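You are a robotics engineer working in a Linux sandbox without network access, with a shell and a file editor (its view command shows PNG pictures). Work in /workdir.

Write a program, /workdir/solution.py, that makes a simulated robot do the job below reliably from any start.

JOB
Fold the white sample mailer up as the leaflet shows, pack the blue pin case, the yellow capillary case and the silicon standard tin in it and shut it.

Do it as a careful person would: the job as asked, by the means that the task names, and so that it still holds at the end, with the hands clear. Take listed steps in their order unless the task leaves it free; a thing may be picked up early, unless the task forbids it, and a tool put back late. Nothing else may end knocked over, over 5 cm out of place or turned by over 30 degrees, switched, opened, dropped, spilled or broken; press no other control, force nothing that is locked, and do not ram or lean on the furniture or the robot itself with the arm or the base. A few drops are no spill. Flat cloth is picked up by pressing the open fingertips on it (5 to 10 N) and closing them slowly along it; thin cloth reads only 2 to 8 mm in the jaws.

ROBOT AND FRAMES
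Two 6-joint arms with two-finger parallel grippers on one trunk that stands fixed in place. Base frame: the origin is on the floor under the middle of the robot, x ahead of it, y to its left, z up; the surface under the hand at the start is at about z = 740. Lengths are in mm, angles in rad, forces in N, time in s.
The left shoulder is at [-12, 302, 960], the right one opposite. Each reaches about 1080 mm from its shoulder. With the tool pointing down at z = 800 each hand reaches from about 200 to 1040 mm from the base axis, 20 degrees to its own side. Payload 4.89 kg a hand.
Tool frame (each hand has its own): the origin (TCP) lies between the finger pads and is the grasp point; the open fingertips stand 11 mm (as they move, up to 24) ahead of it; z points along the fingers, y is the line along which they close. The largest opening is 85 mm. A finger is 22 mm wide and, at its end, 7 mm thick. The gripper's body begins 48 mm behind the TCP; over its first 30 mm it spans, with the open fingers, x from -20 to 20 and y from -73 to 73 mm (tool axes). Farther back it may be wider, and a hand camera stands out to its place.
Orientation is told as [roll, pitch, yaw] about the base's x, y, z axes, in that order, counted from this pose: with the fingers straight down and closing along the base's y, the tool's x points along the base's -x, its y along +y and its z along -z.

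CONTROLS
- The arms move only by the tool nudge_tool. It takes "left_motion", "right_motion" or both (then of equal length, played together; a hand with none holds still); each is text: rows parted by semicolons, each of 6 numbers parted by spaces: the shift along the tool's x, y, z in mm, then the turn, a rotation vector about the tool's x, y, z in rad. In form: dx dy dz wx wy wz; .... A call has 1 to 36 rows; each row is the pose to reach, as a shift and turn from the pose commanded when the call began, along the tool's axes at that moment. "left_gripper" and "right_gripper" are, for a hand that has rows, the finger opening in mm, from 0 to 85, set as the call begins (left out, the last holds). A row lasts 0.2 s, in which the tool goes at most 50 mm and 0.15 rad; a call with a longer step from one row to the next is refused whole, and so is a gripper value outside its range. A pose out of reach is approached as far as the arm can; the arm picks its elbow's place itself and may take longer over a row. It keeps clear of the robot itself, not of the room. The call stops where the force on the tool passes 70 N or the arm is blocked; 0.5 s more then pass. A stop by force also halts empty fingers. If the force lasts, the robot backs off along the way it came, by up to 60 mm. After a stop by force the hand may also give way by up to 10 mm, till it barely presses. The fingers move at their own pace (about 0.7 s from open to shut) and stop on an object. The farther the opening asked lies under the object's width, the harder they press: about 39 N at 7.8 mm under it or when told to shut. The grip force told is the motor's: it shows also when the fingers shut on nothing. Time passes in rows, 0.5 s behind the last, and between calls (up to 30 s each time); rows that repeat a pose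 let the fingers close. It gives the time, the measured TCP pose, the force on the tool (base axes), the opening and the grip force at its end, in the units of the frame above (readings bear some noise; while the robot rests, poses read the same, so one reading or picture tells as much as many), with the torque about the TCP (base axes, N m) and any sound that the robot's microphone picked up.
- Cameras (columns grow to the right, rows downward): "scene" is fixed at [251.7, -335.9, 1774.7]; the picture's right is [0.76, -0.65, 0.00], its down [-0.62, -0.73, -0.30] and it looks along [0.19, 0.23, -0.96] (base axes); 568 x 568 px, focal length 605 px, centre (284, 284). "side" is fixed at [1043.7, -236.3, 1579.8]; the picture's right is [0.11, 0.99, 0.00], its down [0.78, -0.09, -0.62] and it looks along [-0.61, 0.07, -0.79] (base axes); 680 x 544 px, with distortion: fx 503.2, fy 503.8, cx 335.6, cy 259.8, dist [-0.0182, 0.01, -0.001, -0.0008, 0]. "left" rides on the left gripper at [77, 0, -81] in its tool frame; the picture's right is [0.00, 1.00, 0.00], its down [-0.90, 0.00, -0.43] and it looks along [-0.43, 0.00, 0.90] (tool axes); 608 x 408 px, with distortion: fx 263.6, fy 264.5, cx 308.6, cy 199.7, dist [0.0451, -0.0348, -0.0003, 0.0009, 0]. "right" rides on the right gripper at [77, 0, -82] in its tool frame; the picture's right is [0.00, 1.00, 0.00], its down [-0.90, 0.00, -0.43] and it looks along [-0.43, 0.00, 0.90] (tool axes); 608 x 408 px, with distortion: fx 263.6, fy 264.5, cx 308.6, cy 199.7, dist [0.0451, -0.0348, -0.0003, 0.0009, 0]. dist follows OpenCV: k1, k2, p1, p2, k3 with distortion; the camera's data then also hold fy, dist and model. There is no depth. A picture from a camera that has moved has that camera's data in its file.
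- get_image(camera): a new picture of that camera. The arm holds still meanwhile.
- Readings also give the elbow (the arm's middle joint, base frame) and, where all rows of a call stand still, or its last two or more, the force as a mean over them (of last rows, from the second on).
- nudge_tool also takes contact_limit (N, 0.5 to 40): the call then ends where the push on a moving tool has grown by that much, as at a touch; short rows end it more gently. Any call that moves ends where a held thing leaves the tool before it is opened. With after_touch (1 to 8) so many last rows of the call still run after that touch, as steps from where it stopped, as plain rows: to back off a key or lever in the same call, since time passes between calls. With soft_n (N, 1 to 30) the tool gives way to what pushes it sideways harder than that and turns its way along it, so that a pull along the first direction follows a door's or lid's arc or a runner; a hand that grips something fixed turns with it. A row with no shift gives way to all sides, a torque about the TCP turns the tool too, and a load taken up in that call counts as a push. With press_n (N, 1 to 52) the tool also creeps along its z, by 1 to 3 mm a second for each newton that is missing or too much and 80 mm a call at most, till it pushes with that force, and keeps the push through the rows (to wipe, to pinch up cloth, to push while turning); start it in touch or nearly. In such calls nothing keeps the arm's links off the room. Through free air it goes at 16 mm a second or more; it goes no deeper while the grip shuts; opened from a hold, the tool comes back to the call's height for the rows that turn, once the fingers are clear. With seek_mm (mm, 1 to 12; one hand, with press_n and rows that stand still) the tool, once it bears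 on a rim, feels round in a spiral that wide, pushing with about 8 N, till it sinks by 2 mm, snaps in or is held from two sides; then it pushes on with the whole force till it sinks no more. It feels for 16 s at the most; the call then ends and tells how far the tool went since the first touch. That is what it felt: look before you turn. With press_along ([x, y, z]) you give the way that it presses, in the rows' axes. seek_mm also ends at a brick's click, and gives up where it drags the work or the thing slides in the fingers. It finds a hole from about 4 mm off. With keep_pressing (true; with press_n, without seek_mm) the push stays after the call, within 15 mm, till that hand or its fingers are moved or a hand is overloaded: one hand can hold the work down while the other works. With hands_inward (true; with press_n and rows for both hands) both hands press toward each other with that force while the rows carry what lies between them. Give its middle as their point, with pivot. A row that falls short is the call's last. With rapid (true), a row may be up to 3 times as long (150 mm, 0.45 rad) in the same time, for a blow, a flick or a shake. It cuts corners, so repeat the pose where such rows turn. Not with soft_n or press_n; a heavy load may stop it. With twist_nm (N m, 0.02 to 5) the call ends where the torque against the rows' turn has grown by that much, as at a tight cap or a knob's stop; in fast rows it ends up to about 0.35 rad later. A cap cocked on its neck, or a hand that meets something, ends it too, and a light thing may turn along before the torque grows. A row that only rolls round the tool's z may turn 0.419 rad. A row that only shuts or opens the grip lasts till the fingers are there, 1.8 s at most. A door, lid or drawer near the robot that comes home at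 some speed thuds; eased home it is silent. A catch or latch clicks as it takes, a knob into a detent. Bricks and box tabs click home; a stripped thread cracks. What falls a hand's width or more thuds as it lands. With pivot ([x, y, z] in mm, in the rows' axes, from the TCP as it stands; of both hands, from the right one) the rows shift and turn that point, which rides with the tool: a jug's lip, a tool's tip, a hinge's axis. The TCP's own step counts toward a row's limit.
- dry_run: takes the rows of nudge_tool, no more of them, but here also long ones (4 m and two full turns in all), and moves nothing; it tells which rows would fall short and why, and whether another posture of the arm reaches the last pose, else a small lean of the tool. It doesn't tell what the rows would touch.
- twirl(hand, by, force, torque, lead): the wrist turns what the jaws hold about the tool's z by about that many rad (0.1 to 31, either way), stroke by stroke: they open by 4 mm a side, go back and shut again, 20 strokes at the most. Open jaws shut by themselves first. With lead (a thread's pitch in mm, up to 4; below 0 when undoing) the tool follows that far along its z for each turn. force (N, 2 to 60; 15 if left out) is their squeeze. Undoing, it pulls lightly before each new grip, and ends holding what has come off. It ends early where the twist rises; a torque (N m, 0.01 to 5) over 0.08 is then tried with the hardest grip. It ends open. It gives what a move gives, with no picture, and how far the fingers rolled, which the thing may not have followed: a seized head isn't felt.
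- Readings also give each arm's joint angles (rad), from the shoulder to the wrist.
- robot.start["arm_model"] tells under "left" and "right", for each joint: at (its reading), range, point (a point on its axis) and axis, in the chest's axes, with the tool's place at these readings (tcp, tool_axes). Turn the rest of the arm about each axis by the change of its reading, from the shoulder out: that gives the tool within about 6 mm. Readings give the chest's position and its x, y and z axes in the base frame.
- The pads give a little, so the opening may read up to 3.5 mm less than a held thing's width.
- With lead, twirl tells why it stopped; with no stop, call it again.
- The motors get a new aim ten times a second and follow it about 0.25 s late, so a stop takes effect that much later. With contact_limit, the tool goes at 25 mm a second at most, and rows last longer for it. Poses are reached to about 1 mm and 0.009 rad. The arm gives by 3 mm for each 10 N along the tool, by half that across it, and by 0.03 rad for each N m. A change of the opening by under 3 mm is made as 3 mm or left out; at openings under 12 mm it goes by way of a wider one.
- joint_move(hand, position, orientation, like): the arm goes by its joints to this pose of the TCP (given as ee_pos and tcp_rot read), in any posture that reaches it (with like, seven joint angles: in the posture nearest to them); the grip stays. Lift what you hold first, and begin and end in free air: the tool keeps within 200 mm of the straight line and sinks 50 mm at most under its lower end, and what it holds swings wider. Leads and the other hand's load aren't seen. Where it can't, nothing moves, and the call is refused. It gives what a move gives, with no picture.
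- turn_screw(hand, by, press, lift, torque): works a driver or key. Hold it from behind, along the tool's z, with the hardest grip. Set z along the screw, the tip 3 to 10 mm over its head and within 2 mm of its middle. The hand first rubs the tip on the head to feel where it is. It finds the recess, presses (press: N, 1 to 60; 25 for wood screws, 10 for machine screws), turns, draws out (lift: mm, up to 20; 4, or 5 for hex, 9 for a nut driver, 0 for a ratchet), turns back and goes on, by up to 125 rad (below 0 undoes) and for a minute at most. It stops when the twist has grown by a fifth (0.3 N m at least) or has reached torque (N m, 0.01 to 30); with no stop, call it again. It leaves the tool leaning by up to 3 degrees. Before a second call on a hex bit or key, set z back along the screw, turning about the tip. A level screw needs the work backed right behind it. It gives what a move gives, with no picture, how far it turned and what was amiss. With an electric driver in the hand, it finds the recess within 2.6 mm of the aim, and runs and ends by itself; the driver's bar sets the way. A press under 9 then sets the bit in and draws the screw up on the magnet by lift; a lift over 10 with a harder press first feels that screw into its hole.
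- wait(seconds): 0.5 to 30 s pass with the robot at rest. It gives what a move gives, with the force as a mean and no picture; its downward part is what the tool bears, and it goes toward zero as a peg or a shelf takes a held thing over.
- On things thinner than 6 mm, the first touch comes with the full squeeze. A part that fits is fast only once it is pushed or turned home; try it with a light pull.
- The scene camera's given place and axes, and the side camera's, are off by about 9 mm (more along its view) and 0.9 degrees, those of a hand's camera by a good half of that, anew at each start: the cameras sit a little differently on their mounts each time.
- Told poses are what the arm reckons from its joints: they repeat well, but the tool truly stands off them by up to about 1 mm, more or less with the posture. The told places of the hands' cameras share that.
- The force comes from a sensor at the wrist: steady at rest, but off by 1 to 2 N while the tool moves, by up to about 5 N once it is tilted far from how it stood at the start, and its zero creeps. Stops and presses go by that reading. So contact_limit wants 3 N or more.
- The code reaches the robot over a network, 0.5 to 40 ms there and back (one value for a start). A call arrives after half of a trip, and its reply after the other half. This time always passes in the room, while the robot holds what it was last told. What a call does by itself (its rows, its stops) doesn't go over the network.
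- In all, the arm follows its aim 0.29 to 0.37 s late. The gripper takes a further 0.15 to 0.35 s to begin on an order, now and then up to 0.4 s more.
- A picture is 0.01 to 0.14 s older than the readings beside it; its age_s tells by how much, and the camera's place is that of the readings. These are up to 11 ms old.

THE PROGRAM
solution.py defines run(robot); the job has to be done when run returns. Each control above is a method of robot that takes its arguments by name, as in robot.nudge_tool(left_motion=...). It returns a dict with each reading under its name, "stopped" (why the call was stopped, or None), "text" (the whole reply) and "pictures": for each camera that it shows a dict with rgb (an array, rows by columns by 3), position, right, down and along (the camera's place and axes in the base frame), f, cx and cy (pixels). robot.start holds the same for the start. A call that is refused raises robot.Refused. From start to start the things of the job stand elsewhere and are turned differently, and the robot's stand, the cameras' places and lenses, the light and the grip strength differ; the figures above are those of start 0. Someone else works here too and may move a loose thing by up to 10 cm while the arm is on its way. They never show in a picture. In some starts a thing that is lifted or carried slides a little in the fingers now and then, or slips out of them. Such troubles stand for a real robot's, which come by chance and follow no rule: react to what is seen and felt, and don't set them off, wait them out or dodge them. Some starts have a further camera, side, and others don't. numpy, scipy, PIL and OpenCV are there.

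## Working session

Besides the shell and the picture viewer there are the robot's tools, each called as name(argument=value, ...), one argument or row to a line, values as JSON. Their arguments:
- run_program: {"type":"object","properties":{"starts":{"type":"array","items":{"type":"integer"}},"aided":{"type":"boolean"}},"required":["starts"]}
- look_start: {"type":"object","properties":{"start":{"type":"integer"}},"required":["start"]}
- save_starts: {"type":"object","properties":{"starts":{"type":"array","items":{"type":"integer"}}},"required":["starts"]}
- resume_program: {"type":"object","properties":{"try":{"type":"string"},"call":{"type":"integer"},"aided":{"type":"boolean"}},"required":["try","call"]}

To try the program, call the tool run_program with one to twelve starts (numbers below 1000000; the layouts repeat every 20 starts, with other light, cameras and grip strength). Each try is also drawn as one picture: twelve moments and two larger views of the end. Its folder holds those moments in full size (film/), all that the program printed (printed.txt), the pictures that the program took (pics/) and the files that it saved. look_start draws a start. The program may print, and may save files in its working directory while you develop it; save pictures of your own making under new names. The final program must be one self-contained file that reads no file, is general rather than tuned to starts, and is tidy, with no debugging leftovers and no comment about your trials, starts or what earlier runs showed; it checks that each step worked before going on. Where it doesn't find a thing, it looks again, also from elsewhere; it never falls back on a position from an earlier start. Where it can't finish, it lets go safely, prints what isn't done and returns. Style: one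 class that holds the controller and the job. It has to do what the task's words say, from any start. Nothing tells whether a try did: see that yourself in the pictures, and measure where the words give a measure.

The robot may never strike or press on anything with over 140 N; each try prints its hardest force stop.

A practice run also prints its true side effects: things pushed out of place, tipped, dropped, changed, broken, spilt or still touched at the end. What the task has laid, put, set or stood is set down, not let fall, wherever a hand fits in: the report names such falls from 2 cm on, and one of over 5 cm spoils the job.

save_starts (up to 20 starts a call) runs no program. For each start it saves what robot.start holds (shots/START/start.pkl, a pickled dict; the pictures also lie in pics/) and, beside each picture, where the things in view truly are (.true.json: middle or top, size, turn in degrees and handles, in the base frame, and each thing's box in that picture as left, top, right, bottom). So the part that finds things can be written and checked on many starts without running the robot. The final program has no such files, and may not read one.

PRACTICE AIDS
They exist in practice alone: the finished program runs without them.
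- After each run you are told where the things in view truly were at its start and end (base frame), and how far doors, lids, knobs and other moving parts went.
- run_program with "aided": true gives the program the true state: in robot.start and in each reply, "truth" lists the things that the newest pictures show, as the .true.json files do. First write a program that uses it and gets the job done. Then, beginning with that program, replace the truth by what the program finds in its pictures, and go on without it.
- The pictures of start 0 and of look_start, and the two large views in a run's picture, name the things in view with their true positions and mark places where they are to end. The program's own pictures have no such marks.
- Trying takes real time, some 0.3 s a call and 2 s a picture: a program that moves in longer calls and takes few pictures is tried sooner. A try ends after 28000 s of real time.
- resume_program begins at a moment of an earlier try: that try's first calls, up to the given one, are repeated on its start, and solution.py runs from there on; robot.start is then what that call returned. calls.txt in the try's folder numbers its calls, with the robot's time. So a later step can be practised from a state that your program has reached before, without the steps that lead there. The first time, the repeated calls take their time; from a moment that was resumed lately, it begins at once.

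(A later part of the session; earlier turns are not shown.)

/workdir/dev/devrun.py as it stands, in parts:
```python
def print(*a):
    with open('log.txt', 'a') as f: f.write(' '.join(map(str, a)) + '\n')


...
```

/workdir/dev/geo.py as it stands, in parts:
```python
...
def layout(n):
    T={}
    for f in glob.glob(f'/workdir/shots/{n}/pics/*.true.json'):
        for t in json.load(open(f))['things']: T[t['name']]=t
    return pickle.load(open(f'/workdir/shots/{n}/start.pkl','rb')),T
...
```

```bash
cd /workdir; cat dev/steps.py
```

```text
class Steps(Core):
    @property
    def heading(self):
        return np.degrees(np.arctan2(self.axes[1, 0], self.axes[0, 0]))

    def home(self, side):
        """A place high up on a hand's own side, from which its camera sees the mailer."""
        axes = tool()
        return self.origin + [-30, side * 230, 290] - axes @ tip(0), axes

    def park(self, *sides):
        paths = {}
        for side in sides:
            p, axes = self.aim[HAND[side]]
            end = self.home(side)
            paths[HAND[side]] = [(np.array([*(0.8 * p + 0.2 * end[0])[:2], max(p[2], TABLE + 220)]), axes), end]
        self.travel(paths)

    def survey(self):
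        self.park(1, -1)
        views = [self.look(hand) for hand in HANDS]
        middle = self.origin + self.axes @ [60, 0, 0]
        for side in (1, -1):
            for x, y, z, yaw, back in ((20, 130, 250, -90, 0), (60, 70, 240, 0, 20), (0, 0, 270, 80, 0), (-60, 90, 200, -20, -15)):
                axes = tool(side * yaw, back)
                self.travel({HAND[side]: [(middle + [x, side * y, z] - axes @ tip(0), axes)]}, {HAND[side]: 85})
                views.append(self.look(HAND[side]))
            self.park(side)
        return views

    # ---- holding the card down

    def hold(self, hand, x, y, axes, opening, level=CARD, newtons=40):
        self.travel({hand: [self.at((x, y, z), axes, tip(opening)) for z in (170, level + 11)]}, {hand: opening})
        self.push(hand, [self.aim[hand]] * 5, -UP, newtons, keep_pressing=True)
        self.note('hold', hand)

    def hold_wall(self, hand, side):
        axes = tool(0, -5)
        self.travel({hand: [self.at((-5, side * 84.5, z), axes, tip(30)) for z in (140, 80, 40, 12)]}, {hand: 36})
        self.move({hand: [self.aim[hand]] * 4}, {hand: 6})
        self.push(hand, [self.aim[hand]] * 5, -UP, 25, keep_pressing=True)
        self.note('hold', hand, self.now[hand + '_grasp_force'])

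    def let_go(self, hand, height=130):
        p, axes = self.measured(hand)
        if self.now[hand + '_grip_width'] < 20:
            self.move({hand: [self.aim[hand]] * 4}, {hand: 36})
            print('opened', self.measured(hand)[0] - p)
            self.settle(hand)
        else:
            self.aim[hand] = (p - 12 * UP, axes)
        self.move({hand: [(p + 10 * UP, axes), (p + height * UP, axes)]})
        self.settle(hand)

    def raise_edge(self, hand, hinge, flat, radius, axes, facing, newtons, last=72):
        """Lifts a flap that lies flat, by the friction of a fingertip pressed against its edge."""
        flat, facing = np.asarray(flat, float), unit(facing)
        corner = foremost(axes, facing)
        start = hinge + flat * radius - facing * 7
        self.travel({hand: [self.at([*start[:2], z], axes, corner) for z in (60, 5)]}, {hand: 0})
        self.move({hand: [self.at([*start[:2], -5], axes, corner)]}, step=2, contact_limit=4)
        self.note('touch', hand, self.where(hand, corner))
        self.push(hand, [self.aim[hand]] * 9, facing - 0.17 * UP, newtons)
        self.note('edge', hand, self.where(hand, corner))
        stages = last * np.array([0, 0.15, 0.4, 0.7, 1])
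        for a0, a1 in zip(stages, stages[1:]):
            arc = [swing(hinge, flat, UP, radius, a)[0] for a in np.linspace(a0, a1, 2 + int(radius * np.radians(a1 - a0) / 3.5))]
            middle = np.radians((a0 + a1) / 2)
            self.push(hand, [self.shifted(hand, q - arc[0]) for q in arc[1:]], np.cos(middle) * facing - np.sin(middle) * UP, newtons)
            q = self.where(hand, corner) - hinge
            self.note('arc', hand, np.hypot(q @ flat, q[2]), np.degrees(np.arctan2(q[2], q @ flat)))
        self.move({hand: [self.shifted(hand, 12 * UP), self.shifted(hand, 12 * UP + flat * (15 + radius * (1 - np.cos(np.radians(last)))))]})
        self.settle(hand)

    def carry_edge(self, hand, hinge, flat, radius, axes, facing, newtons, last):
        """Lifts a flap that lies flat, by the friction of a fingertip pressed against its side."""
        flat, facing = np.asarray(flat, float), unit(facing)
        corner = foremost(axes, facing) + foremost(axes, -flat) - tip(0)
        start = hinge + flat * radius - facing * 6
        self.travel({hand: [self.at([*start[:2], z], axes, corner) for z in (60, 5)]}, {hand: 0})
        self.move({hand: [self.at([*start[:2], -5], axes, corner)]}, step=2, contact_limit=4)
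        self.note('touch', hand, self.where(hand, corner))
        self.push(hand, [self.aim[hand]] * 18, facing - 0.12 * UP, newtons)
        self.note('edge', hand, self.where(hand, corner))
        for a0, a1, rows in ((0, 12, 10), (12, last, 26), (last, last * 0.55, 10)):
            arc = [swing(hinge, flat, UP, radius, a)[0] for a in np.linspace(a0, a1, rows + 1)]
            self.push(hand, [self.shifted(hand, q - arc[0]) for q in arc[1:]], facing, newtons)
            self.note('arc', hand, self.where(hand, corner)); self.show('arc')
        self.move({hand: [self.shifted(hand, -facing * 20)]}, step=5)
        self.settle(hand)

    def follow(self, hand, path, step=25):
        return self.move({hand: [self.at(*pose[1:]) for pose in path]}, step=step)

    # ---- paths

    @staticmethod
    def front_wall_path(side, angles):
        hinge = np.array([-51.5, side * 40, CARD / 2])
        for angle in angles:
            lean = np.interp(angle, [100, 146], [22, 28])
            axes = tool(0, -lean, 0)
            if angle + lean < 90:
                point = swing(hinge, (-1, 0, 0), UP, 68, angle)[0] + 13 * axes[:, 2]
            else:
                point = swing(hinge, (-1, 0, 0), UP, 55, angle)[0]
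            yield angle, point, axes, tip(0) + [-11, 0, 0]

    @staticmethod
    def back_wall_path(side, angles):
        for angle in angles:
            lean = np.interp(angle, [65, 100, 120, 146], [22, 15, 25, 15])
            axes = tool(side * np.interp(angle, [30, 60], [19, 0]), lean, side * np.interp(angle, [10, 55, 120, 135], [0, 25, 25, 10]))
            hinge = np.array([51.5, side * np.interp(angle, [30, 60, 120, 126, 136], [104, 98, 98, 65, 30]), CARD / 2])
            radius = np.interp(angle, [4, 25, 60, 95, 120, 126, 136], [144, 134, 128, 124, 116, 106, 57])
            yield angle, swing(hinge, (1, 0, 0), UP, radius, angle)[0], axes, tip(0) + [11, 0, 0]

    @staticmethod
    def ear_path(side, end, wall, angles):
        """end: -1 for the front wall's ear, 1 for the back wall's."""
        rise = np.array([end * np.cos(np.radians(wall)), 0, np.sin(np.radians(wall))])
        inward = np.array([-end * rise[2], 0, end * rise[0]])
        hinge = np.array([end * 51.5, side * 84.7, CARD / 2]) + 14 * rise
        for angle in angles:
            if end > 0:
                axes = tool(side * np.interp(angle, [45, 120], [-90, 0]), np.interp(angle, [-30, 0, 25, 50, 90, 160], [18, 12, -4, -16, -14, -18]),
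                            side * np.interp(angle, [50, 90, 130, 160], [37, 27, 15, 8]))
                radius = np.interp(angle, [30, 90], [40, 33])
            else:
                axes = tool(0, np.interp(angle, [0, 60, 120], [-15, -10, 5]), side * np.interp(angle, [0, 60], [0, 12]))
                radius = np.interp(angle, [40, 80, 130, 168], [35, 31, 31, 35])
            point, normal = swing(hinge, (0, side, 0), inward, radius, angle)
            yield angle, point, axes, foremost(axes, normal)

    # ---- the steps

    def fold_front_wall(self):
        side = (1 if self.heading > 0 else -1) * (1 if abs(self.heading) < 38 else -1)
        hand, other = HAND[side], HAND[-side]
        self.hold(other, 28, side * 10, tool(0, 30), 85)
        self.travel({hand: [self.at((-135, side * 50, 130), tool(), tip(0))]}, {hand: 0})
        self.locate(hand)
        self.raise_edge(hand, np.array([-51.5, side * 40, CARD / 2]), (-1, 0, 0), 68, tool(), (1, 0, 0), 15, 66)
        self.locate(hand)
        path = list(self.front_wall_path(side, np.linspace(21, 146, 18)))
        self.travel({hand: [self.at(path[0][1] + [-12, 0, z], *path[0][2:]) for z in (40, 0)]})
        self.follow(hand, path)
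        self.wait(8)
        self.note('over', hand); self.show('over', other)
        self.follow(hand, self.front_wall_path(side, np.linspace(130, 65, 6)))
        self.settle(hand)
        self.park(side)
        self.let_go(other)
        self.park(-side)

    def fold_back_wall(self):
        side = 1 if self.heading > 25 else -1
        hand, other = HAND[side], HAND[-side]
        self.locate(other)
        self.hold(other, -10, -side * 18, tool(0, -12), 85)
        axes = tool(side * -90)
        self.travel({hand: [self.at((235, side * 110, 150), axes, tip(0))]}, {hand: 0})
        self.locate(hand)
        self.carry_edge(hand, np.array([51.5, side * 72, CARD / 2]), (1, 0, 0), 180, axes, (0, -side, 0), 6.5, 100)
        self.show('raised', other)
        path = list(self.back_wall_path(side, np.linspace(28, 146, 25)))
        self.travel({hand: [self.shifted(hand, (40, side * 90, 20)), self.at(path[0][1] + [35, side * 20, 70], *path[0][2:]), self.at(path[0][1] + [25, 0, 0], *path[0][2:])]})
        self.let_go(other, 150)
        self.locate(other)
        self.hold(other, 0, -side * 195, tool(side * 60), 60)
        self.locate(hand)
        self.follow(hand, self.back_wall_path(side, np.linspace(28, 146, 25)))
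        self.wait(8)
        self.note('over', hand); self.show('over', other)
        self.follow(hand, self.back_wall_path(side, np.linspace(140, 70, 12)))
        self.settle(hand)
        self.travel({hand: [self.shifted(hand, (0, side * 90, 30))]})
        self.let_go(other, 150)
        self.park(1, -1)

    def fold_ears(self, side):
        hand, other = HAND[side], HAND[-side]
        self.locate(other)
        self.hold(other, 30, -side * 75, tool(0, -8), 85)
        for end in (1, -1):
            self.locate(hand)
            path = list(self.ear_path(side, end, 85, np.linspace(-30, 160 if end > 0 else 165, 16)))
            _, point, axes, offset = path[0]
            above = ([45, side * 25, 160], [20, side * 10, 50]) if end > 0 else ([-15, side * 10, 130], [-10, side * 5, 40])
            self.travel({hand: [self.at(point + shift, axes, offset) for shift in (*above, 0)]}, {hand: 0})
            self.follow(hand, path[1:])
            self.wait(2)
            self.note('over', hand); self.show('over', other)
            self.follow(hand, path[-3:6:-2])
            self.settle(hand)
            self.travel({hand: [self.shifted(hand, (-10 * (end > 0), side * 15, 30)), self.shifted(hand, (-30 * (end > 0), side * 40, 110))]})
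            if end > 0:
                self.travel({hand: [self.at((-50, side * 150, 150), tool(), tip(0))]})
            self.show('ear', hand)
        if side > 0:
            self.set_walls(side)
        self.let_go(other, 150)
        self.park(1, -1)

    def set_walls(self, side):
        hand = HAND[side]
        axes = tool(0, -10, side * 10)
        self.travel({hand: [self.at((x, side * 65, z), axes, foremost(axes, (1, 0, 0))) for x, z in ((-100, 130), (-90, 55), (-70, 55), (-52, 55), (-70, 55), (-85, 55), (-90, 130))]})
        self.show('front', hand)
        axes = tool(0, 0, side * 12)
        self.travel({hand: [self.at((x, side * y, z), axes, foremost(axes, (-1, 0, 0))) for x, y, z in
                            ((-20, 175, 170), (120, 175, 170), (120, 122, 125), (85, 122, 125), (58, 122, 125), (85, 122, 125), (100, 175, 160))]})
        self.show('back', hand)

    def fold_side(self, side):
        hand, other = HAND[side], HAND[-side]
        self.locate(other)
        self.hold(other, -8, -side * 0, tool(0, -8), 85)
        self.travel({hand: [self.at((-60, side * 215, 150), tool(), tip(0))]}, {hand: 0})
        self.locate(hand)
        self.carry_edge(hand, np.array([-46, side * 88, CARD / 2]), (0, side, 0), 122, tool(), (1, 0, 0), 5.5, 78)
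        self.travel({hand: [self.shifted(hand, (-5, side * 30, 40))]})
        self.show('raised', hand)
        self.let_go(other, 110)
        if side < 0:
            self.hold(other, -8, -side * 75, tool(0, -8), 85)
        else:
            self.hold_wall(other, -side)
        self.locate(hand)
        self.crease_wall_top(side)
        self.roll(side)
        self.click(side)
        self.let_go(other, 150)
        self.park(1, -1)

    def crease_wall_top(self, side):
        hand = HAND[side]
        way = [(88 + r * np.cos(a), r * np.sin(a), 20) for r, a in zip((130, 115, 98, 90, 88), np.radians((20, 35, 50, 62, 74)))]
        way += [(98, 87, 20), (90, 87, 16), (80, 85, 10), (73, 78, 4), (71, 70, 0), (71, 63, 0), (71, 59, 0)]
        poses = [self.at((0, side * y, z), tool(0, 0, side * lean), tip(0)) for y, z, lean in way]
        self.travel({hand: [self.at((0, side * 240, z), tool(0, 0, side * 20), tip(0)) for z in (130, 45)]}, {hand: 0})
        self.move({hand: poses[:6]}, step=14)
        self.move({hand: poses[6:]}, step=5)
        self.note('top', hand); self.show('top', hand)
        self.move({hand: poses[-2:2:-1]}, step=10)
        self.travel({hand: [self.shifted(hand, (0, side * 10, 40))]})
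        self.show('free', hand)

    def roll(self, side):
        hand = HAND[side]
        axes, lead = tool(0, 0, side * 15), tip(45) + [0, -side * 29.5, 0]
        way = [(150, 75), (125, 82), (100, 85), (78, 81), (62, 73), (56, 64)]
        self.travel({hand: [self.at((0, side * 155, z), axes, lead) for z in (125, 75)]}, {hand: 45})
        self.move({hand: [self.at((0, side * y, z), axes, lead) for y, z in way]}, step=8)
        self.note('over', hand); self.show('over', hand)
        pad = lambda y, z, opening=34, lean=0: self.at((0, side * y, z), tool(0, 0, side * lean), tip(opening) + [0, -side * opening / 2, 0])
        self.move({hand: [pad(62, 48, 37, 8)] * 3}, {hand: 37}, step=5)
        self.move({hand: [pad(58, 34), pad(57, 16)]}, {hand: 34}, step=5)
        for y, z in ((66, 17), (74, 19), (81, 21), (87, 21), (87, 12)):
            self.move({hand: [pad(y, z)]}, step=2)
            self.note('push', hand); self.show('push', hand)
        self.move({hand: [pad(80, 12), pad(72, 14)]}, step=2)
        self.travel({hand: [pad(70, 95)]})
        self.show('free', hand)

    def click(self, side):
        hand = HAND[side]
        self.travel({hand: [self.at((0, side * 84, z), tool(), tip(0)) for z in (95, 92, 89, 86, 82)]}, {hand: 0})
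        self.move({hand: [self.at((0, side * 84, 64), tool(), tip(0))]}, step=3)
        self.note('press', hand); self.show('press', hand)
        self.travel({hand: [self.at((0, side * 84, z), tool(), tip(0)) for z in (75, 140)]})

    # ---- the lid

    @staticmethod
    def lid(angle):
        """The lid's hinge, the direction in which it runs and the direction in which it shuts."""
        c, s = np.cos(np.radians(angle)), np.sin(np.radians(angle))
        return np.array([52.7, 0, 69.25]), np.array([-s, 0, c]), np.array([-c, 0, -s])

    def open_lid(self, side):
        hand, axes = HAND[side], tool()
        path = []
        for angle in np.linspace(8, -54, 12):
            hinge, along, inward = self.lid(angle)
            path.append(self.at(hinge + 146 * along + [0, side * 42, 0] + inward * CARD / 2, axes, tip(0) + [-11, 0, 0]))
        self.travel({hand: [self.at((-20, side * 70, 215), axes, tip(0)), path[0]]}, {hand: 0})
        self.move({hand: path}, step=15)
        self.note('back', hand); self.show('back', hand)
        self.move({hand: path[-2:3:-1]}, step=15)
        self.travel({hand: [self.shifted(hand, (-10, 0, 50))]})
        self.show('free', hand)

    # ---- packing

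    def pack(self, name, side, width, x, y, level, yaw, lean, ahead, depth):
        hand = HAND[side]
        self.look(hand); self.look('scene')
        t = self.T[name]
        goal = tool(yaw, lean)
        want = self.heading + yaw
        turned = want if 'tin' in name else want + (t['yaw'] - want + 90) % 180 - 90
        axes = turn(UP, turned - yaw) @ goal
        centre = np.array([*t['centre'][:2], TABLE + 24 - depth])
        grasp = centre + ahead * unit(axes[:, 0] * [1, 1, 0]) - axes @ tip(width)
        self.travel({hand: [(grasp + 120 * UP, axes), (grasp + 30 * UP, axes)]}, {hand: width + 20})
        self.look(hand)
        self.move({hand: [(grasp, axes)]}, step=10)
        self.move({hand: [self.aim[hand]] * 4}, {hand: width - 5})
        self.note('grip', hand, self.now[hand + '_grasp_force'])
        self.travel({hand: [(grasp + 150 * UP, axes)]})
        spot = np.array([x, y, level + 16 - depth]) + ahead * unit(goal[:, 0] * [1, 1, 0])
        self.travel({hand: [self.at(spot + shift, goal, tip(width)) for shift in ([-25, 0, 150], [-15, 0, 90], [0, 0, 60], [0, 0, 10])]})
        self.note('above', hand); self.show('above', hand)
        self.move({hand: [self.at(spot - 3 * UP, goal, tip(width))]}, step=3, contact_limit=3.5)
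        self.note('down', hand, self.where(hand, tip(width)) - spot)
        self.move({hand: [self.aim[hand]] * 4}, {hand: width + 6})
        self.move({hand: [self.at(spot + shift, goal, tip(width)) for shift in ([0, 0, 8], [0, 0, 20], [0, 0, 60])]}, step=20)
        if 'tin' in name:
            axes = tool(0, lean)
            self.travel({hand: [self.at((x, y - 42, z), axes, tip(0)) for z in (65, 60, 55, 7)]}, {hand: 0})
            self.move({hand: [self.at((x, 45 - 21 - 12, 7), axes, tip(0))]}, step=8)
            self.travel({hand: [self.at((x, 4, z), axes, tip(0)) for z in (9, 65)]})
        self.travel({hand: [self.shifted(hand, (-25, 0, 80))]})
        self.show('placed', hand)
        self.park(side)
        self.look(hand); print(self.axes.T @ (np.array(self.T[name]['centre']) - self.origin), self.T[name])

    def pack_all(self):
        self.pack('silicon standard tin', 1, 42, 18, 10, CARD, 0, -10, 0, 11)
        self.locate('right')
        self.pack('blue pin case', -1, 50, 3, -11, CARD, 0, 0, 10, 12)
        self.locate('right')
        self.pack('yellow capillary case', -1, 30, 0, 0, CARD + 16, -90, 0, 0, 7)

    # ---- shutting

    def hold_ridge(self, side):
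        hand, axes = HAND[side], tool(side * -90, 0, side * 28)
        point = tip(58) + [-5, 0, 0]
        self.travel({hand: [self.at((-12, side * y, z), axes, point) for y, z in ((125, 170), (88.5, 100), (88.5, 76))]}, {hand: 58})
        self.push(hand, [self.aim[hand]] * 8, -UP, 28, keep_pressing=True)
        self.note('hold', hand, self.where(hand, point))

    def wing_path(self, side, angles):
        for angle in angles:
            hinge, along, inward = self.lid(np.interp(angle, [-40, 0, 30, 60, 90, 120, 165], [-22, -10, -3, -5, -14, -26, -38]))
            axes = tool(0, np.interp(angle, [0, 45, 90, 165], [15, 10, 5, 0]), side * np.interp(angle, [0, 45, 90, 130, 165], [15, 25, 28, 12, 0]))
            point, normal = swing(hinge + 48 * along + [0, side * 77, 0], (0, side, 0), inward, 46, angle)
            yield angle, point, axes, foremost(axes, normal)

    def fold_wing(self, side):
        hand = HAND[side]
        self.hold_ridge(-side)
        self.locate(hand)
        path = list(self.wing_path(side, np.linspace(0, 156, 12)))
        _, point, axes, offset = path[0]
        self.travel({hand: [self.at(point + shift, axes, offset) for shift in ([20, side * 70, 90], [35, side * 45, 10], [35, 0, 0])]}, {hand: 0})
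        self.follow(hand, path)
        self.note('wing', hand); self.show('wing', HAND[-side])
        self.wait(2)
        self.follow(hand, path[-2:4:-1])
        self.settle(hand)
        self.travel({hand: [self.shifted(hand, (0, side * 40, 60))]})
        self.show('free', hand)

    def on_tuck(self, lid, tuck, radius):
        hinge, along, _ = self.lid(lid)
        return hinge + 99.5 * along + radius * self.lid(lid + tuck)[1]

    def fold_tuck(self, side):
        hand = HAND[side]
        pose = lambda lid, tuck, radius=29: self.at(self.on_tuck(lid, tuck, radius) + [0, side * 15, 0], tool(side * -90, -lid - tuck), tip(0))
        self.travel({hand: [self.at((60, side * 120, 270), tool(side * -45), tip(0)), pose(-20, 0, 95), pose(-20, 0)]}, {hand: 64})
        self.show('astride', hand)
        self.move({hand: [self.aim[hand]] * 4}, {hand: 3.5})
        for lid, tuck in ((-25, 20), (-32, 45), (-40, 70), (-47, 100)):
            self.move({hand: [pose(lid, tuck)]}, step=12)
            self.note('tuck', hand); self.show('tuck', HAND[-side])
        self.wait(2)
        self.move({hand: [pose(-35, 80), pose(-20, 62)]}, step=12)
        self.move({hand: [self.aim[hand]] * 4}, {hand: 50})
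        self.travel({hand: [pose(-20, 62, 85)]})
        self.show('free', hand, HAND[-side])

    def shut_lid(self, side):
        hand, width = HAND[side], 50
        front, rear = (tip(width) + [0, sign * side * width / 2, 0] for sign in (-1, 1))
        aside = np.array([0, side * 15, 0])
        def pose(lid, tuck, lean):
            point = self.on_tuck(lid, tuck, 42) - CARD / 2 * self.lid(lid + tuck)[2]
            return self.at(point + aside, tool(side * -90, lean), front)
        self.travel({hand: [self.at((x, side * 15, z), tool(side * -90), front) for x, z in ((20, 260), (85, 250), (85, 215))]}, {hand: width})
        for stage in ((-22, 58, 0), (-10, 68, 0), (5, 76, 0), (20, 86, 0), (30, 96, 0), (40, 107, -4), (48, 114, -11), (53, 115, -16), (58, 113, -20)):
            self.move({hand: [pose(*stage)]}, step=8)
            self.note('shut', hand, stage); self.show('shut', HAND[-side])
        for lid, lean in ((64, -12), (70, 0), (80, 8), (91, 15)):
            hinge, along, inward = self.lid(lid)
            self.move({hand: [self.at(hinge + 58 * along - CARD / 2 * inward + aside, tool(side * -90, lean), rear)]}, step=5)
            self.note('home', hand, lid); self.show('home', HAND[-side])
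        self.travel({hand: [self.shifted(hand, (0, 0, 60))]})
        self.show('free', hand, HAND[-side])
```

```bash
cd /workdir; cat dev/fake.py; cat dev/geo.py; cat dev/vt.py; cat dev/data.py; cat dev/sheet.py; ls runs; ls runs/036_start12 runs/036_start12/pics | head -60
```

```text
import sys; sys.path.insert(0,'/workdir/dev')
from geo import *
import importlib.util
D=np.diag([-1.,1,-1])
def rod(a,t):
    K=np.array([[0,-a[2],a[1]],[a[2],0,-a[0]],[-a[1],a[0],0]]); return np.eye(3)+np.sin(t)*K+(1-np.cos(t))*K@K
class FArm(Arm):
    def fk(s,q):
        R=np.eye(3); t=np.zeros(3); P=[]; s.A=[]
        for k in range(6):
            P.append(R@s.pt[k]+t); a=s.ax[k]/np.linalg.norm(s.ax[k]); s.A.append(R@a); Rk=rod(a,q[k]-s.q0[k])
            t=t+R@(s.pt[k]-Rk@s.pt[k]); R=R@Rk
        return R@s.tcp+t,R@s.Rt,np.array(P)
    def ik(s,p,R,q):
        q=q.copy()
        for i in range(6):
            a,b,P=s.fk(q); E=R@b.T; e=np.r_[(p-a)/200,0.5*np.array([E[2,1]-E[1,2],E[0,2]-E[2,0],E[1,0]-E[0,1]])]
            if np.linalg.norm(e)<2e-3: break
            A=np.array(s.A); J=np.vstack([np.cross(A,a-P).T/200,A.T]); q+=np.linalg.solve(J.T@J+1e-4*np.eye(6),J.T@e)
        return q,np.linalg.norm(e)
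class Fake:
    class Refused(Exception): pass
    def __init__(s,n,dang=0):
        s.start,s.T=layout(n); s.arm={h:FArm(s.start,h) for h in ('left','right')}; s.q={h:a.q0.copy() for h,a in s.arm.items()}
        s.pose={h:(np.array(s.start[h+'_ee_pos'],float),Rot.from_euler('xyz',s.start[h+'_tcp_rot']).as_matrix()@D) for h in s.arm}
        s.w={h:85 for h in s.arm}; s.worst={}; s.stage=''; s.t=0; s.geo={}
        m=s.T['white sample mailer']; a=np.radians(m['yaw']+90); s.c=np.array(m['centre'][:2]); s.a=a
        P=np.vstack([v[3] for v in PAN.values()]); s.xmax=(P[:,0]*np.cos(a)-P[:,1]*np.sin(a)).max()+s.c[0]
        for h in s.arm: s.update(h)
    def update(s,h):
        s.q[h],e=s.arm[h].ik(*s.pose[h],s.q[h]); H=hand(*s.pose[h],s.w[h]); s.geo[h]=(armpts(s.arm[h],s.q[h]),np.vstack(list(H.values()))[::5]); return e
    def rec(s,k,v,info=''):
        k=(s.stage,k)
        if k not in s.worst or v<s.worst[k][0]: s.worst[k]=(v,info,s.t)
    def obst(s,P):
        out={}
        t=s.T.get('mailer leaflet'); 
        if t:
            b=np.radians(t['yaw']+90); d=P[:,:2]-t['centre'][:2]; u=d@[np.cos(b),np.sin(b)]+96.5; v=np.abs(d@[-np.sin(b),np.cos(b)])-210
        else: u=P[:,0]-s.xmax; v=np.abs(P[:,1]+100)-260
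        z=P[:,2]-740; out['stand']=np.max([(z*193-u*265)/328-5,v,z-265,-u],0).min()
        for k in ('laundry basket','dispatch board','standards board'):
            t=s.T.get(k)
            if t:
                b=np.radians(t['yaw']); d=P[:,:2]-t['centre'][:2]
                out[k[:8]]=np.max([np.abs(d@[np.cos(b),np.sin(b)])-t['size'][0]/2,np.abs(d@[-np.sin(b),np.cos(b)])-t['size'][1]/2,z-(90 if k[0]=='l' else 24)],0).min()
        return out
    def nudge_tool(s,**a):
        rows={h:np.array([[float(x) for x in r.split()] for r in a[h+'_motion'].split(';')]) for h in s.arm if h+'_motion' in a}
        base=dict(s.pose); n=len(next(iter(rows.values()))); assert n<=36; stopped=None
        for h in rows: s.w[h]=a.get(h+'_gripper',s.w[h])
        for i in range(n):
            s.t+=0.2
            for h,r in rows.items():
                p0,R0=base[h]; p=p0+R0@r[i,:3]; R=R0@Rot.from_rotvec(r[i,3:]).as_matrix()
                if 'press_along' in a and i==n-1 and not r.any(): p=p+R0@np.array(a['press_along'])*8
                assert np.linalg.norm(p-s.pose[h][0])<=58.1
                s.pose[h]=(p,R)
                if 'contact_limit' in a and (grip(s.w[h])['pad']@R.T+p)[:,2].min()<740.5: stopped='as much as was asked'
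                e=s.update(h); q=s.q[h]; g=s.arm[h].rng
                m=np.minimum(q-g[:,0],g[:,1]-q); s.rec('joint',np.degrees(m.min()) if e<0.01 else -99,h[0]+str(m.argmin()))
                s.rec('wristsing',np.degrees(np.arcsin(abs(np.sin(q[4])))),h[0])
                for k,v in s.obst(s.geo[h][1]).items(): s.rec(k,v,h[0])
                A=np.vstack([v for k,v in s.geo[h][0].items() if k!='w3'])
                for k,v in s.obst(A).items(): s.rec(k,v-55,h[0]+'arm')
                s.rec('armz',A[:,2].min()-740-55,h[0])
            (a1,h1),(a2,h2)=s.geo['left'],s.geo['right']
            d=min((np.linalg.norm(x[::2,None]-y[::2],axis=-1).min()-(115 if 'fore' in (i,j) else 100),i+j) for i,x in a1.items() for j,y in a2.items()); s.rec('arms',*d)
            t1,t2=cKDTree(h1),cKDTree(h2); s.rec('hands',t1.query(h2[::2],distance_upper_bound=100)[0].min())
            s.rec('armhand',min(t1.query(np.vstack([a2['fore'],a2['w1'],a2['w2']]),distance_upper_bound=200)[0].min(),t2.query(np.vstack([a1['fore'],a1['w1'],a1['w2']]),distance_upper_bound=200)[0].min())-60)
            if stopped: break
        s.t+=0.5
        return s.reply(stopped)
    def reply(s,stopped=None):
        r={'stopped':stopped,'text':'','clock':s.t}
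        for h,(p,R) in s.pose.items(): r.update({h+'_ee_pos':p,h+'_tcp_rot':Rot.from_matrix(R@D).as_euler('xyz'),h+'_ft_force':[0,0,0],h+'_grip_width':s.w[h],h+'_grasp_force':0})
        return r
    def wait(s,seconds): s.t+=seconds; return s.reply()
LIM={'joint':10,'wristsing':20,'stand':20,'laundry ':10,'dispatch':3,'standard':3,'arms':25,'hands':15,'armhand':25,'armz':30}
def check(n,script,src):
    g={}; exec(src,g); g['print']=lambda *a:None
    f=Fake(n)
    class J(g['Steps']):
        def locate(s,*a,**k): pass
        def show(s,*a): pass
        def look(s,*a): pass
        def note(s,*a): pass
    j=J(f); j.origin=np.array([*f.c,740.]); j.axes=rod([0,0,1],f.a); g['j']=j
    for l in script:
        f.stage=l[2:22]; exec(l,g)
    return '%d(%.0f) t=%.0f '%(n,np.degrees(f.a),f.t)+' | '.join('%s %s %.0f %s@%.0f'%(k[0],k[1],*v) for k,v in f.worst.items() if v[0]<LIM[k[1]])
if __name__=='__main__':
    from multiprocessing import Pool
    src=open('/workdir/dev/core.py').read()+open('/workdir/dev/steps.py').read()
    ns=range(20) if len(sys.argv)<3 else eval(sys.argv[2])
    with Pool(2) as p:
        for r in p.starmap(check,[(n,sys.argv[1].split('; '),src) for n in ns]): print(r)
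import numpy as np, pickle, glob, json, cv2
from scipy.spatial import cKDTree
from scipy.spatial.transform import Rotation as Rot
from scipy.optimize import least_squares
def mir(p): return [(x,-y) for x,y in p]
# name: parent, hinge point (flat), fold direction (outward unit), polygon (flat)
PAN={'base':(None,None,None,[(-51.5,-88),(51.5,-88),(51.5,88),(-51.5,88)]),
 'front':('base',(-51.5,0),(-1,0),[(-51.5,-85),(-119.5,-85),(-119.5,85),(-51.5,85)]),
 'back':('base',(51.5,0),(1,0),[(51.5,-85),(119.5,-85),(119.5,85),(51.5,85)]),
 'lid':('back',(119.5,0),(1,0),[(119.5,-77),(219,-77),(219,77),(119.5,77)]),
 'tuck':('lid',(219,0),(1,0),[(219,-72),(262,-72),(275,-65),(280,-52),(280,52),(275,65),(262,72),(219,72)])}
for s,n in ((1,'L'),(-1,'R')):
    f=(lambda p:p) if s>0 else mir
    ear=[(54,84.7),(54,128),(58,132),(100,132),(115.7,105.7),(115.7,84.7)]
    PAN['be'+n]=('back',(0,s*84.7),(0,s),f(ear))
    PAN['fe'+n]=('front',(0,s*84.7),(0,s),f([(-x,y) for x,y in ear]))
    PAN['wing'+n]=('lid',(0,s*77),(0,s),f([(122,77),(126,92),(135,106),(150,124),(165,136),(193,136),(213,77)]))
    PAN['out'+n]=('base',(0,s*88),(0,s),f([(-53,88),(53,88),(53,156),(-53,156)]))
    PAN['top'+n]=('out'+n,(0,s*156),(0,s),f([(-53,156),(53,156),(53,163),(-53,163)]))
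    PAN['in'+n]=('top'+n,(0,s*163),(0,s),f([(-48,163),(48,163),(45.5,229),(-45.5,229)]))
def fk(ang):
    T={}
    for n,(par,hp,d,poly) in PAN.items():
        if par is None: T[n]=(np.eye(3),np.array([0,0,1.25])); continue
        R=Rot.from_rotvec(np.cross([*d,0],[0,0,1])*np.radians(ang.get(n,0))).as_matrix(); h=np.array([*hp,0.])
        Rp,tp=T[par]; T[n]=(Rp@R,tp+Rp@(h-R@h))
    return T
def polydist(xy,poly):
    poly=np.array(poly,float); a=poly; b=np.roll(poly,-1,0); e=b-a
    t=np.clip(((xy[:,None]-a)*e).sum(-1)/(e*e).sum(-1),0,1); d=np.linalg.norm(xy[:,None]-a-t[...,None]*e,axis=-1).min(1)
    cr=e[:,0]*(xy[:,None,1]-a[:,1])-e[:,1]*(xy[:,None,0]-a[:,0]); ins=(cr>=0).all(1)|(cr<=0).all(1)
    return np.where(ins,0,d)
def boxpts(lo,hi,d=4):
    g=[np.linspace(a,b,max(2,int(np.ceil((b-a)/d))+1)) for a,b in zip(lo,hi)]
    I=np.stack(np.meshgrid(*[np.arange(len(x)) for x in g],indexing='ij'),-1).reshape(-1,3)
    m=np.any((I==0)|(I==[len(x)-1 for x in g]),1); I=I[m]
    return np.stack([g[k][I[:,k]] for k in range(3)],1)
def link(a,b,r,hx,d=4):
    a,b=np.array(a,float),np.array(b,float); n=int(np.linalg.norm(b-a)/d)+2; P=[]
    for c in np.linspace(a,b,n):
        for t in np.linspace(0,2*np.pi,8,endpoint=False):
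            for x in np.linspace(-hx,hx,4): P.append([x,c[0]+r*np.cos(t),c[1]+r*np.sin(t)])
    return np.array(P)
def cyl(r,z0,z1,d=6):
    return np.array([[r*np.cos(t),r*np.sin(t),z] for z in np.arange(z0,z1+.1,d) for t in np.linspace(0,2*np.pi,int(2*np.pi*r/d),endpoint=False)])
_g={}
def grip(w):
    w=round(w)
    if w in _g: return _g[w]
    a=w/2-5.7; J1=np.array([13.2+a,60.9+np.sqrt(57.49**2-a*a)]); J2=J1+[18,-6.5]; tip=J1[1]+44.5
    q=np.radians(46*(1-w/85)); D=np.array([30.6,54.9])+np.array([[np.cos(q),-np.sin(q)],[np.sin(q),np.cos(q)]])@[31.5,-3.76]
    pad=boxpts([-11,w/2,tip-37.5],[11,w/2+7,tip],3); 
    rest=np.vstack([boxpts([-11,w/2+7,tip-37.5],[11,w/2+12,tip-8],4),link(J1,J2,6,13),link((w/2+10,tip-34),J2,6,13),link((w/2+9,tip-11),J2+[3,0],3,11),link(J2,D,6,13),link(D,(30.6,54.9),6,13),link((13.2,60.9),J1,6,19.5)])
    both=lambda P:np.vstack([P,P*[1,-1,1]])-[0,0,138.2]
    body=np.vstack([boxpts([-20,-37.5,60],[20,37.5,75],5),boxpts([-15,-10,75],[15,10,88],5),boxpts([-60,-22,23],[-37,22,63],5),cyl(37.5,0,60),cyl(45,-160,0,10),boxpts([20,-15,15],[70,15,30],6)])-[0,0,138.2]
    _g[w]={'pad':both(pad),'link':both(rest),'body':body,'cam':boxpts([62,-22,-117],[100,22,-78],5)}
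    return _g[w]
def hand(p,R,w): return {k:p+v@R.T for k,v in grip(w).items()}
def clear(H,ang,skip=(),thr=8):
    """H: hand parts in box frame. returns sorted list of near contacts"""
    T=fk(ang); out=[]
    for k,P in H.items():
        z=P[:,2].min()
        if z<thr and (k,'table') not in skip: out.append((round(z,1),k,'table'))
        for n,(R,t) in T.items():
            if (k,n) in skip: continue
            L=(P-t)@R; m=np.abs(L[:,2])<thr+2
            if m.any():
                d=np.hypot(polydist(L[m,:2],PAN[n][3]),L[m,2]).min()-1.25
                if d<thr: out.append((round(d,1),k,n))
    return sorted(out)
def handhand(A,B):
    a=np.vstack(list(A.values())); b=np.vstack(list(B.values())); return cKDTree(a).query(b)[0].min()
class Arm:
    def __init__(s,start,h):
        m=start['arm_model'][h]; s.i=[0,1,3,4,5,6]
        s.q0=np.array(m['at'])[s.i]; s.rng=np.array(m['range'])[s.i]; C=np.array(start['chest position'])
        s.pt=np.array(m['point'])[s.i]+C; s.ax=np.array(m['axis'])[s.i]; s.tcp=np.array(m['tcp'])+C; s.Rt=np.array(m['tool_axes']).T
    def fk(s,q):
        R=np.eye(3); t=np.zeros(3); P=[]
        for k in range(6):
            P.append(R@s.pt[k]+t); Rk=Rot.from_rotvec(s.ax[k]*(q[k]-s.q0[k])).as_matrix()
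            t=t+R@(s.pt[k]-Rk@s.pt[k]); R=R@Rk
        return R@s.tcp+t,R@s.Rt,np.array(P)
    def ik(s,p,R,q=None):
        def f(q):
            a,b,_=s.fk(q); return np.r_[(a-p)/200,Rot.from_matrix(b@R.T).as_rotvec()]
        r=least_squares(f,s.q0 if q is None else q,method='lm'); return r.x,np.linalg.norm(r.fun)
def layout(n):
    T={}
    for f in glob.glob(f'/workdir/shots/{n}/pics/*.true.json'):
        for t in json.load(open(f))['things']: T[t['name']]=t
    return pickle.load(open(f'/workdir/shots/{n}/start.pkl','rb')),T
def armpts(arm,q):
    p,R,P=arm.fk(q); w3=P[5]-100*R[:,2]; u=(P[4]-P[3])/np.linalg.norm(P[4]-P[3]); v=(w3-P[4])/np.linalg.norm(w3-P[4])
    seg={'fore':(P[2],P[3]),'w1':(P[3]-20*u,P[4]),'w2':(P[4]-20*v,w3),'w3':(w3-20*R[:,2],P[5]+30*R[:,2])}
    return {k:np.linspace(a,b,int(np.linalg.norm(b-a)/10)+2) for k,(a,b) in seg.items()}
def armdist(A,B):
    return min((cKDTree(a).query(b)[0].min(),i,j) for i,a in A.items() for j,b in B.items())
import sys,time; sys.path.insert(0,'/workdir/dev')
from data import *
from tools import loadpic
exec(open('/workdir/src/a_model.py').read()+open('/workdir/src/b_vision.py').read())
np.set_printoptions(suppress=True,precision=2,linewidth=200)
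FLAT=dict(x=420.,y=0.,heading=0.,**{n:0. for n in NAMES[1:]})
def draw(view,state,model=mailer_marks,size=380):
    m=model(state,view.camera); f=match(view,view.camera,m,state,1.5); uv=pixels(view.camera,m.place(state))
    ok=f.shown; a=np.maximum(uv[ok].min(0)-15,0).astype(int); b=(uv[ok].max(0)+15).astype(int)
    im=np.clip(np.exp(view.log)-10,0,255).astype(np.uint8)[a[1]:b[1],a[0]:b[0]]; k=size/max(im.shape[:2]); im=cv2.resize(im,None,fx=k,fy=k,interpolation=cv2.INTER_CUBIC)
    for p,l,c in zip(uv[ok],m.line[ok],f.clear[ok]):
        q=((p-a+0.5)*k-0.5)*16; cv2.circle(im,(int(q[0]),int(q[1])),12,((255,0,0) if c<0.4 else (0,0,255) if l else (0,200,0)),-1,cv2.LINE_AA,4)
    return im
def pose(s): return np.array([s['x'],s['y'],s['heading']])
def view(pic,hand,m): v=make_view(pic,hand); v.camera=mounted(v,m[hand]); return v
def calib(D):
    m={h:np.zeros(7) for h in HAND.values()}; V=[view(d['pic'],d['cam'],m) for d in D[:10]]
    c=search(mailer_marks,FLAT,V[:2],240,8,np.arange(-90,91,3.),1)
    s=fit(mailer_marks,c[0],POSE,V[:2],(12,8,5),m); s=fit(mailer_marks,s,POSE,V,(12,8,5,3,2),m)
    return V,s,m
def old(run,name,m):
    f=glob.glob('/workdir/runs/%s*/pics/%s*.png'%(run,name))[0]; return view(loadpic(f),f[:-4].split('_')[-1],m)
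def short(s): return '%.1f %.1f %.1f | '%tuple(pose(s))+' '.join('%s=%.0f'%(''.join(w[0] for w in n.split()[:-1])+n.split()[-1][:3].title(),s[n]) for n in NAMES[1:] if abs(s[n])>1.5)
def both(**k): return {sd+' '+n.replace('_',' '):v for n,v in k.items() for sd in HAND.values()}
import pickle, glob, cv2, numpy as np
def load(f):
    d=pickle.load(open(f,'rb')); d['pic']['rgb']=cv2.imdecode(d['png'],1); d['T']={t['name'].replace('white sample mailer','M'):t for t in d['truth'] or []}; return d
def run(name): return [load(f) for f in sorted(glob.glob('/workdir/runs/%s/v*.pkl'%name))]
def grid(ims,cols,path='/tmp/s.png',scale=1):
    ims=[cv2.resize(i,None,fx=scale,fy=scale,interpolation=cv2.INTER_AREA if scale<1 else cv2.INTER_CUBIC) for i in ims]
    H=max(i.shape[0] for i in ims); W=max(i.shape[1] for i in ims); ims=[np.pad(i,((0,H-i.shape[0]),(0,W-i.shape[1]),(0,0))) for i in ims]
    while len(ims)%cols: ims.append(ims[0]*0)
    cv2.imwrite(path,np.vstack([np.hstack(ims[k:k+cols]) for k in range(0,len(ims),cols)])[:,:,::-1])
import sys,cv2,numpy as np,glob
# sheet.py run name[:x0,y0,x1,y1] ...  -> /tmp/s.png
run=glob.glob('/workdir/runs/'+sys.argv[1]+'*')[0]; ims=[]; H=int(sys.argv[2]); cols=int(sys.argv[3])
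for a in sys.argv[4:]:
    n,*c=a.split(':'); f=sorted(glob.glob(f'{run}/pics/{n}*.png'))[0]; im=cv2.imread(f)
    if c: x0,y0,x1,y1=map(int,c[0].split(',')); im=im[y0:y1,x0:x1]
    im=cv2.resize(im,None,fx=H/im.shape[0],fy=H/im.shape[0],interpolation=cv2.INTER_CUBIC); cv2.putText(im,f.split('/')[-1][:-4],(4,14),0,0.5,(0,255,255),1); ims.append(im)
W=max(i.shape[1] for i in ims); ims=[np.pad(i,((0,0),(0,W-i.shape[1]),(0,0))) for i in ims]
while len(ims)%cols: ims.append(ims[0]*0)
cv2.imwrite('/tmp/s.png',np.vstack([np.hstack(ims[k:k+cols]) for k in range(0,len(ims),cols)]))
002_start9
003_start12
004_start12
005_start12
006_start12
007_start12
008_start12
009_start12
010_start12
011_start12
012_start12
013_start14
013_start3
013_start32
014_start12
014_start13
014_start15
015_start12
016_start12
017_start12
018_start12
019_start12
020_start12
021_start12
022_start12
023_start12
024_start12
025_start12
026_start12
027_start12
028_start12
029_start12
030_start12
031_start12
032_start12
033_start12
034_start12
035_start12
036_start12
036_start13
036_start20
036_start47
runs/036_start12:
calls.txt
film
film.png
log.txt
pics
printed.txt
solution.py
v001.pkl
v002.pkl
v003.pkl
v004.pkl
v005.pkl
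v006.pkl
v007.pkl
v008.pkl
v009.pkl
v010.pkl

runs/036_start12/pics:
000_left.json
000_left.png
000_right.json
000_right.png
000_scene.json
000_scene.png
000_side.json
000_side.png
001_scene.json
001_scene.png
003_left.json
003_left.png
004_right.json
004_right.png
006_left.json
006_left.png
009_left.json
009_left.png
011_left.json
011_left.png
014_left.json
014_left.png
017_right.json
017_right.png
020_right.json
020_right.png
022_right.json
022_right.png
025_right.json
025_right.png
```

View /workdir/start0/pics/000_scene.png

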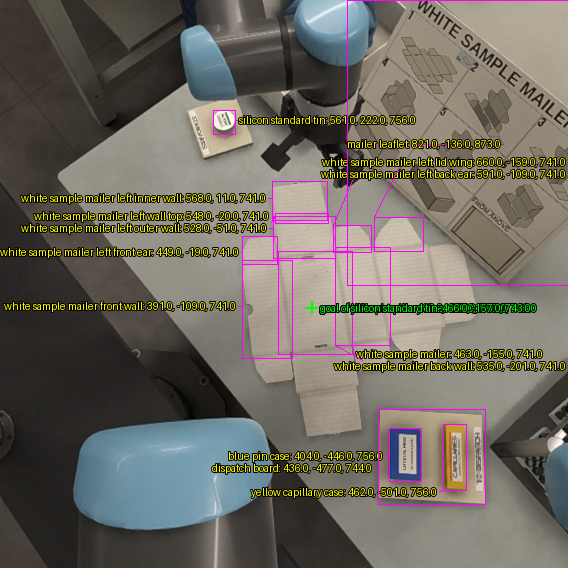

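```bash
cd /workdir; python3 dev/sheet.py 033 300 3 349_left 371_right 390_right 354_left 376_right 395_right; cat dev/tools.py; python3 - <<'E'
import sys; sys.path.insert(0,'/workdir/dev')
from geo import *
for n in range(20):
    s,T=layout(n)
    print(n, ' | '.join('%s %s %s'%(k[:6],np.round(T[k]['centre']).astype(int).tolist(),T[k].get('yaw')) for k in ('white sample mailer','silicon standard tin','blue pin case','yellow capillary case') if k in T), 'side' in s['pictures'])
print(T['blue pin case'],T['yellow capillary case'],T['silicon standard tin'])
E
```

```text
import numpy as np, cv2, json, glob, os
def loadpic(path):
    d=json.load(open(path.replace('.png','.json'))); d={k:(np.array(v) if isinstance(v,list) else v) for k,v in d.items()}
    d['rgb']=cv2.imread(path)[:,:,::-1].copy(); return d
def project(pic,P):
    P=np.asarray(P,float); d=P-pic['position']
    z=d@pic['along']; x=(d@pic['right'])/z; y=(d@pic['down'])/z
    if 'dist' in pic:
        k1,k2,p1,p2,k3=pic['dist']; r2=np.minimum(x*x+y*y,2.5); k=1+k1*r2+k2*r2**2+k3*r2**3
        x,y=x*k+2*p1*x*y+p2*(r2+2*x*x), y*k+p1*(r2+2*y*y)+2*p2*x*y
    return np.stack([pic['f']*x+pic['cx'],pic.get('fy',pic['f'])*y+pic['cy']],-1)
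def ortho(pic,c,ang,xr,yr,z,res):
    X=np.arange(xr[1],xr[0],-res); Y=np.arange(yr[1],yr[0],-res); XX,YY=np.meshgrid(X,Y,indexing='ij')
    ca,sa=np.cos(ang),np.sin(ang)
    P=np.stack([c[0]+ca*XX-sa*YY,c[1]+sa*XX+ca*YY,XX*0+z],-1); uv=project(pic,P).astype(np.float32)
    return cv2.remap(pic['rgb'],uv[...,0],uv[...,1],cv2.INTER_CUBIC)
0 white  [463, -155, 741] -122.0 | silico [561, 222, 756] -110.0 | blue p [404, -446, 756] 47.0 | yellow [462, -501, 756] 47.0 True
1 white  [427, -56, 741] -79.0 | silico [518, 279, 756] 26.0 | blue p [477, -455, 756] -136.0 | yellow [422, -397, 756] -136.0 True
2 white  [476, -45, 741] -74.0 | silico [564, 226, 756] 144.0 | blue p [587, -496, 756] -137.0 | yellow [532, -437, 756] -137.0 True
3 white  [375, -70, 741] -89.0 | silico [472, 236, 756] 180.0 | blue p [504, -357, 756] 71.0 | yellow [580, -383, 756] 71.0 True
4 white  [388, 11, 741] -98.0 | silico [465, 296, 756] -7.0 | blue p [342, -365, 756] 118.0 | yellow [412, -327, 756] 118.0 True
5 white  [476, -92, 741] -90.0 | silico [550, 295, 756] -22.0 | blue p [529, -408, 756] -79.0 | yellow [451, -424, 756] -79.0 True
6 white  [375, -4, 741] -86.0 | silico [495, 381, 756] -82.0 | blue p [578, -279, 756] -102.0 | yellow [500, -263, 756] -102.0 True
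7 white  [360, -43, 741] -76.0 | silico [500, 213, 756] -65.0 | blue p [550, -373, 756] -31.0 | yellow [509, -442, 756] -31.0 True
8 white  [379, -33, 741] -97.0 | silico [499, 330, 756] -121.0 | blue p [431, -333, 756] -65.0 | yellow [359, -368, 756] -65.0 True
9 white  [478, 29, 741] -83.0 | silico [529, 352, 756] 81.0 | blue p [473, -436, 756] 150.0 | yellow [513, -367, 756] 150.0 True
10 white  [415, 96, 741] -73.0 | silico [475, 379, 756] 92.0 | blue p [552, -273, 756] -80.0 | yellow [473, -287, 756] -80.0 True
11 white  [372, 21, 741] -86.0 | silico [487, 356, 756] 18.0 | blue p [336, -324, 756] 82.0 | yellow [415, -335, 756] 82.0 True
12 white  [466, 17, 741] -90.0 | silico [590, 328, 756] 141.0 | blue p [616, -293, 756] -92.0 | yellow [536, -290, 756] -92.0 True
13 white  [406, 83, 741] -140.0 | silico [498, 331, 756] -151.0 | blue p [484, -327, 756] 114.0 | yellow [557, -295, 756] 114.0 True
14 white  [479, -8, 742] -88.0 | silico [572, 364, 756] 114.0 | blue p [658, -265, 756] -70.0 | yellow [583, -292, 756] -70.0 True
15 white  [376, 8, 741] -58.0 | silico [418, 382, 756] 109.0 | blue p [597, -270, 756] -81.0 | yellow [518, -283, 756] -81.0 True
16 white  [403, 65, 741] -72.0 | silico [504, 306, 756] -80.0 | blue p [416, -244, 756] 11.0 | yellow [431, -322, 756] 11.0 True
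17 white  [441, 76, 741] -113.0 | silico [561, 352, 756] -119.0 | blue p [441, -288, 756] -19.0 | yellow [416, -364, 756] -19.0 True
18 white  [441, -66, 741] -119.0 | silico [528, 245, 756] 108.0 | blue p [422, -461, 756] 35.0 | yellow [468, -526, 756] 35.0 True
19 white  [366, 82, 741] -117.0 | silico [508, 352, 756] 157.0 | blue p [350, -300, 756] 143.0 | yellow [399, -236, 756] 143.0 True
{'name': 'blue pin case', 'centre': [350.0, -300.0, 756.0], 'size': [80.0, 50.0, 16.0], 'yaw': 143.0, 'tilt': 0, 'foot_top_z': [748.0, 764.0]} {'name': 'yellow capillary case', 'centre': [399.0, -236.0, 756.0], 'size': [100.0, 30.0, 16.0], 'yaw': 143.0, 'tilt': 0, 'foot_top_z': [748.0, 764.0]} {'name': 'silicon standard tin', 'centre': [508.0, 352.0, 756.0], 'size': [43.0, 42.0, 16.0], 'yaw': 157.0, 'tilt': 0, 'foot_top_z': [748.0, 764.0], 'box': [377, 88, 414, 125]}
```

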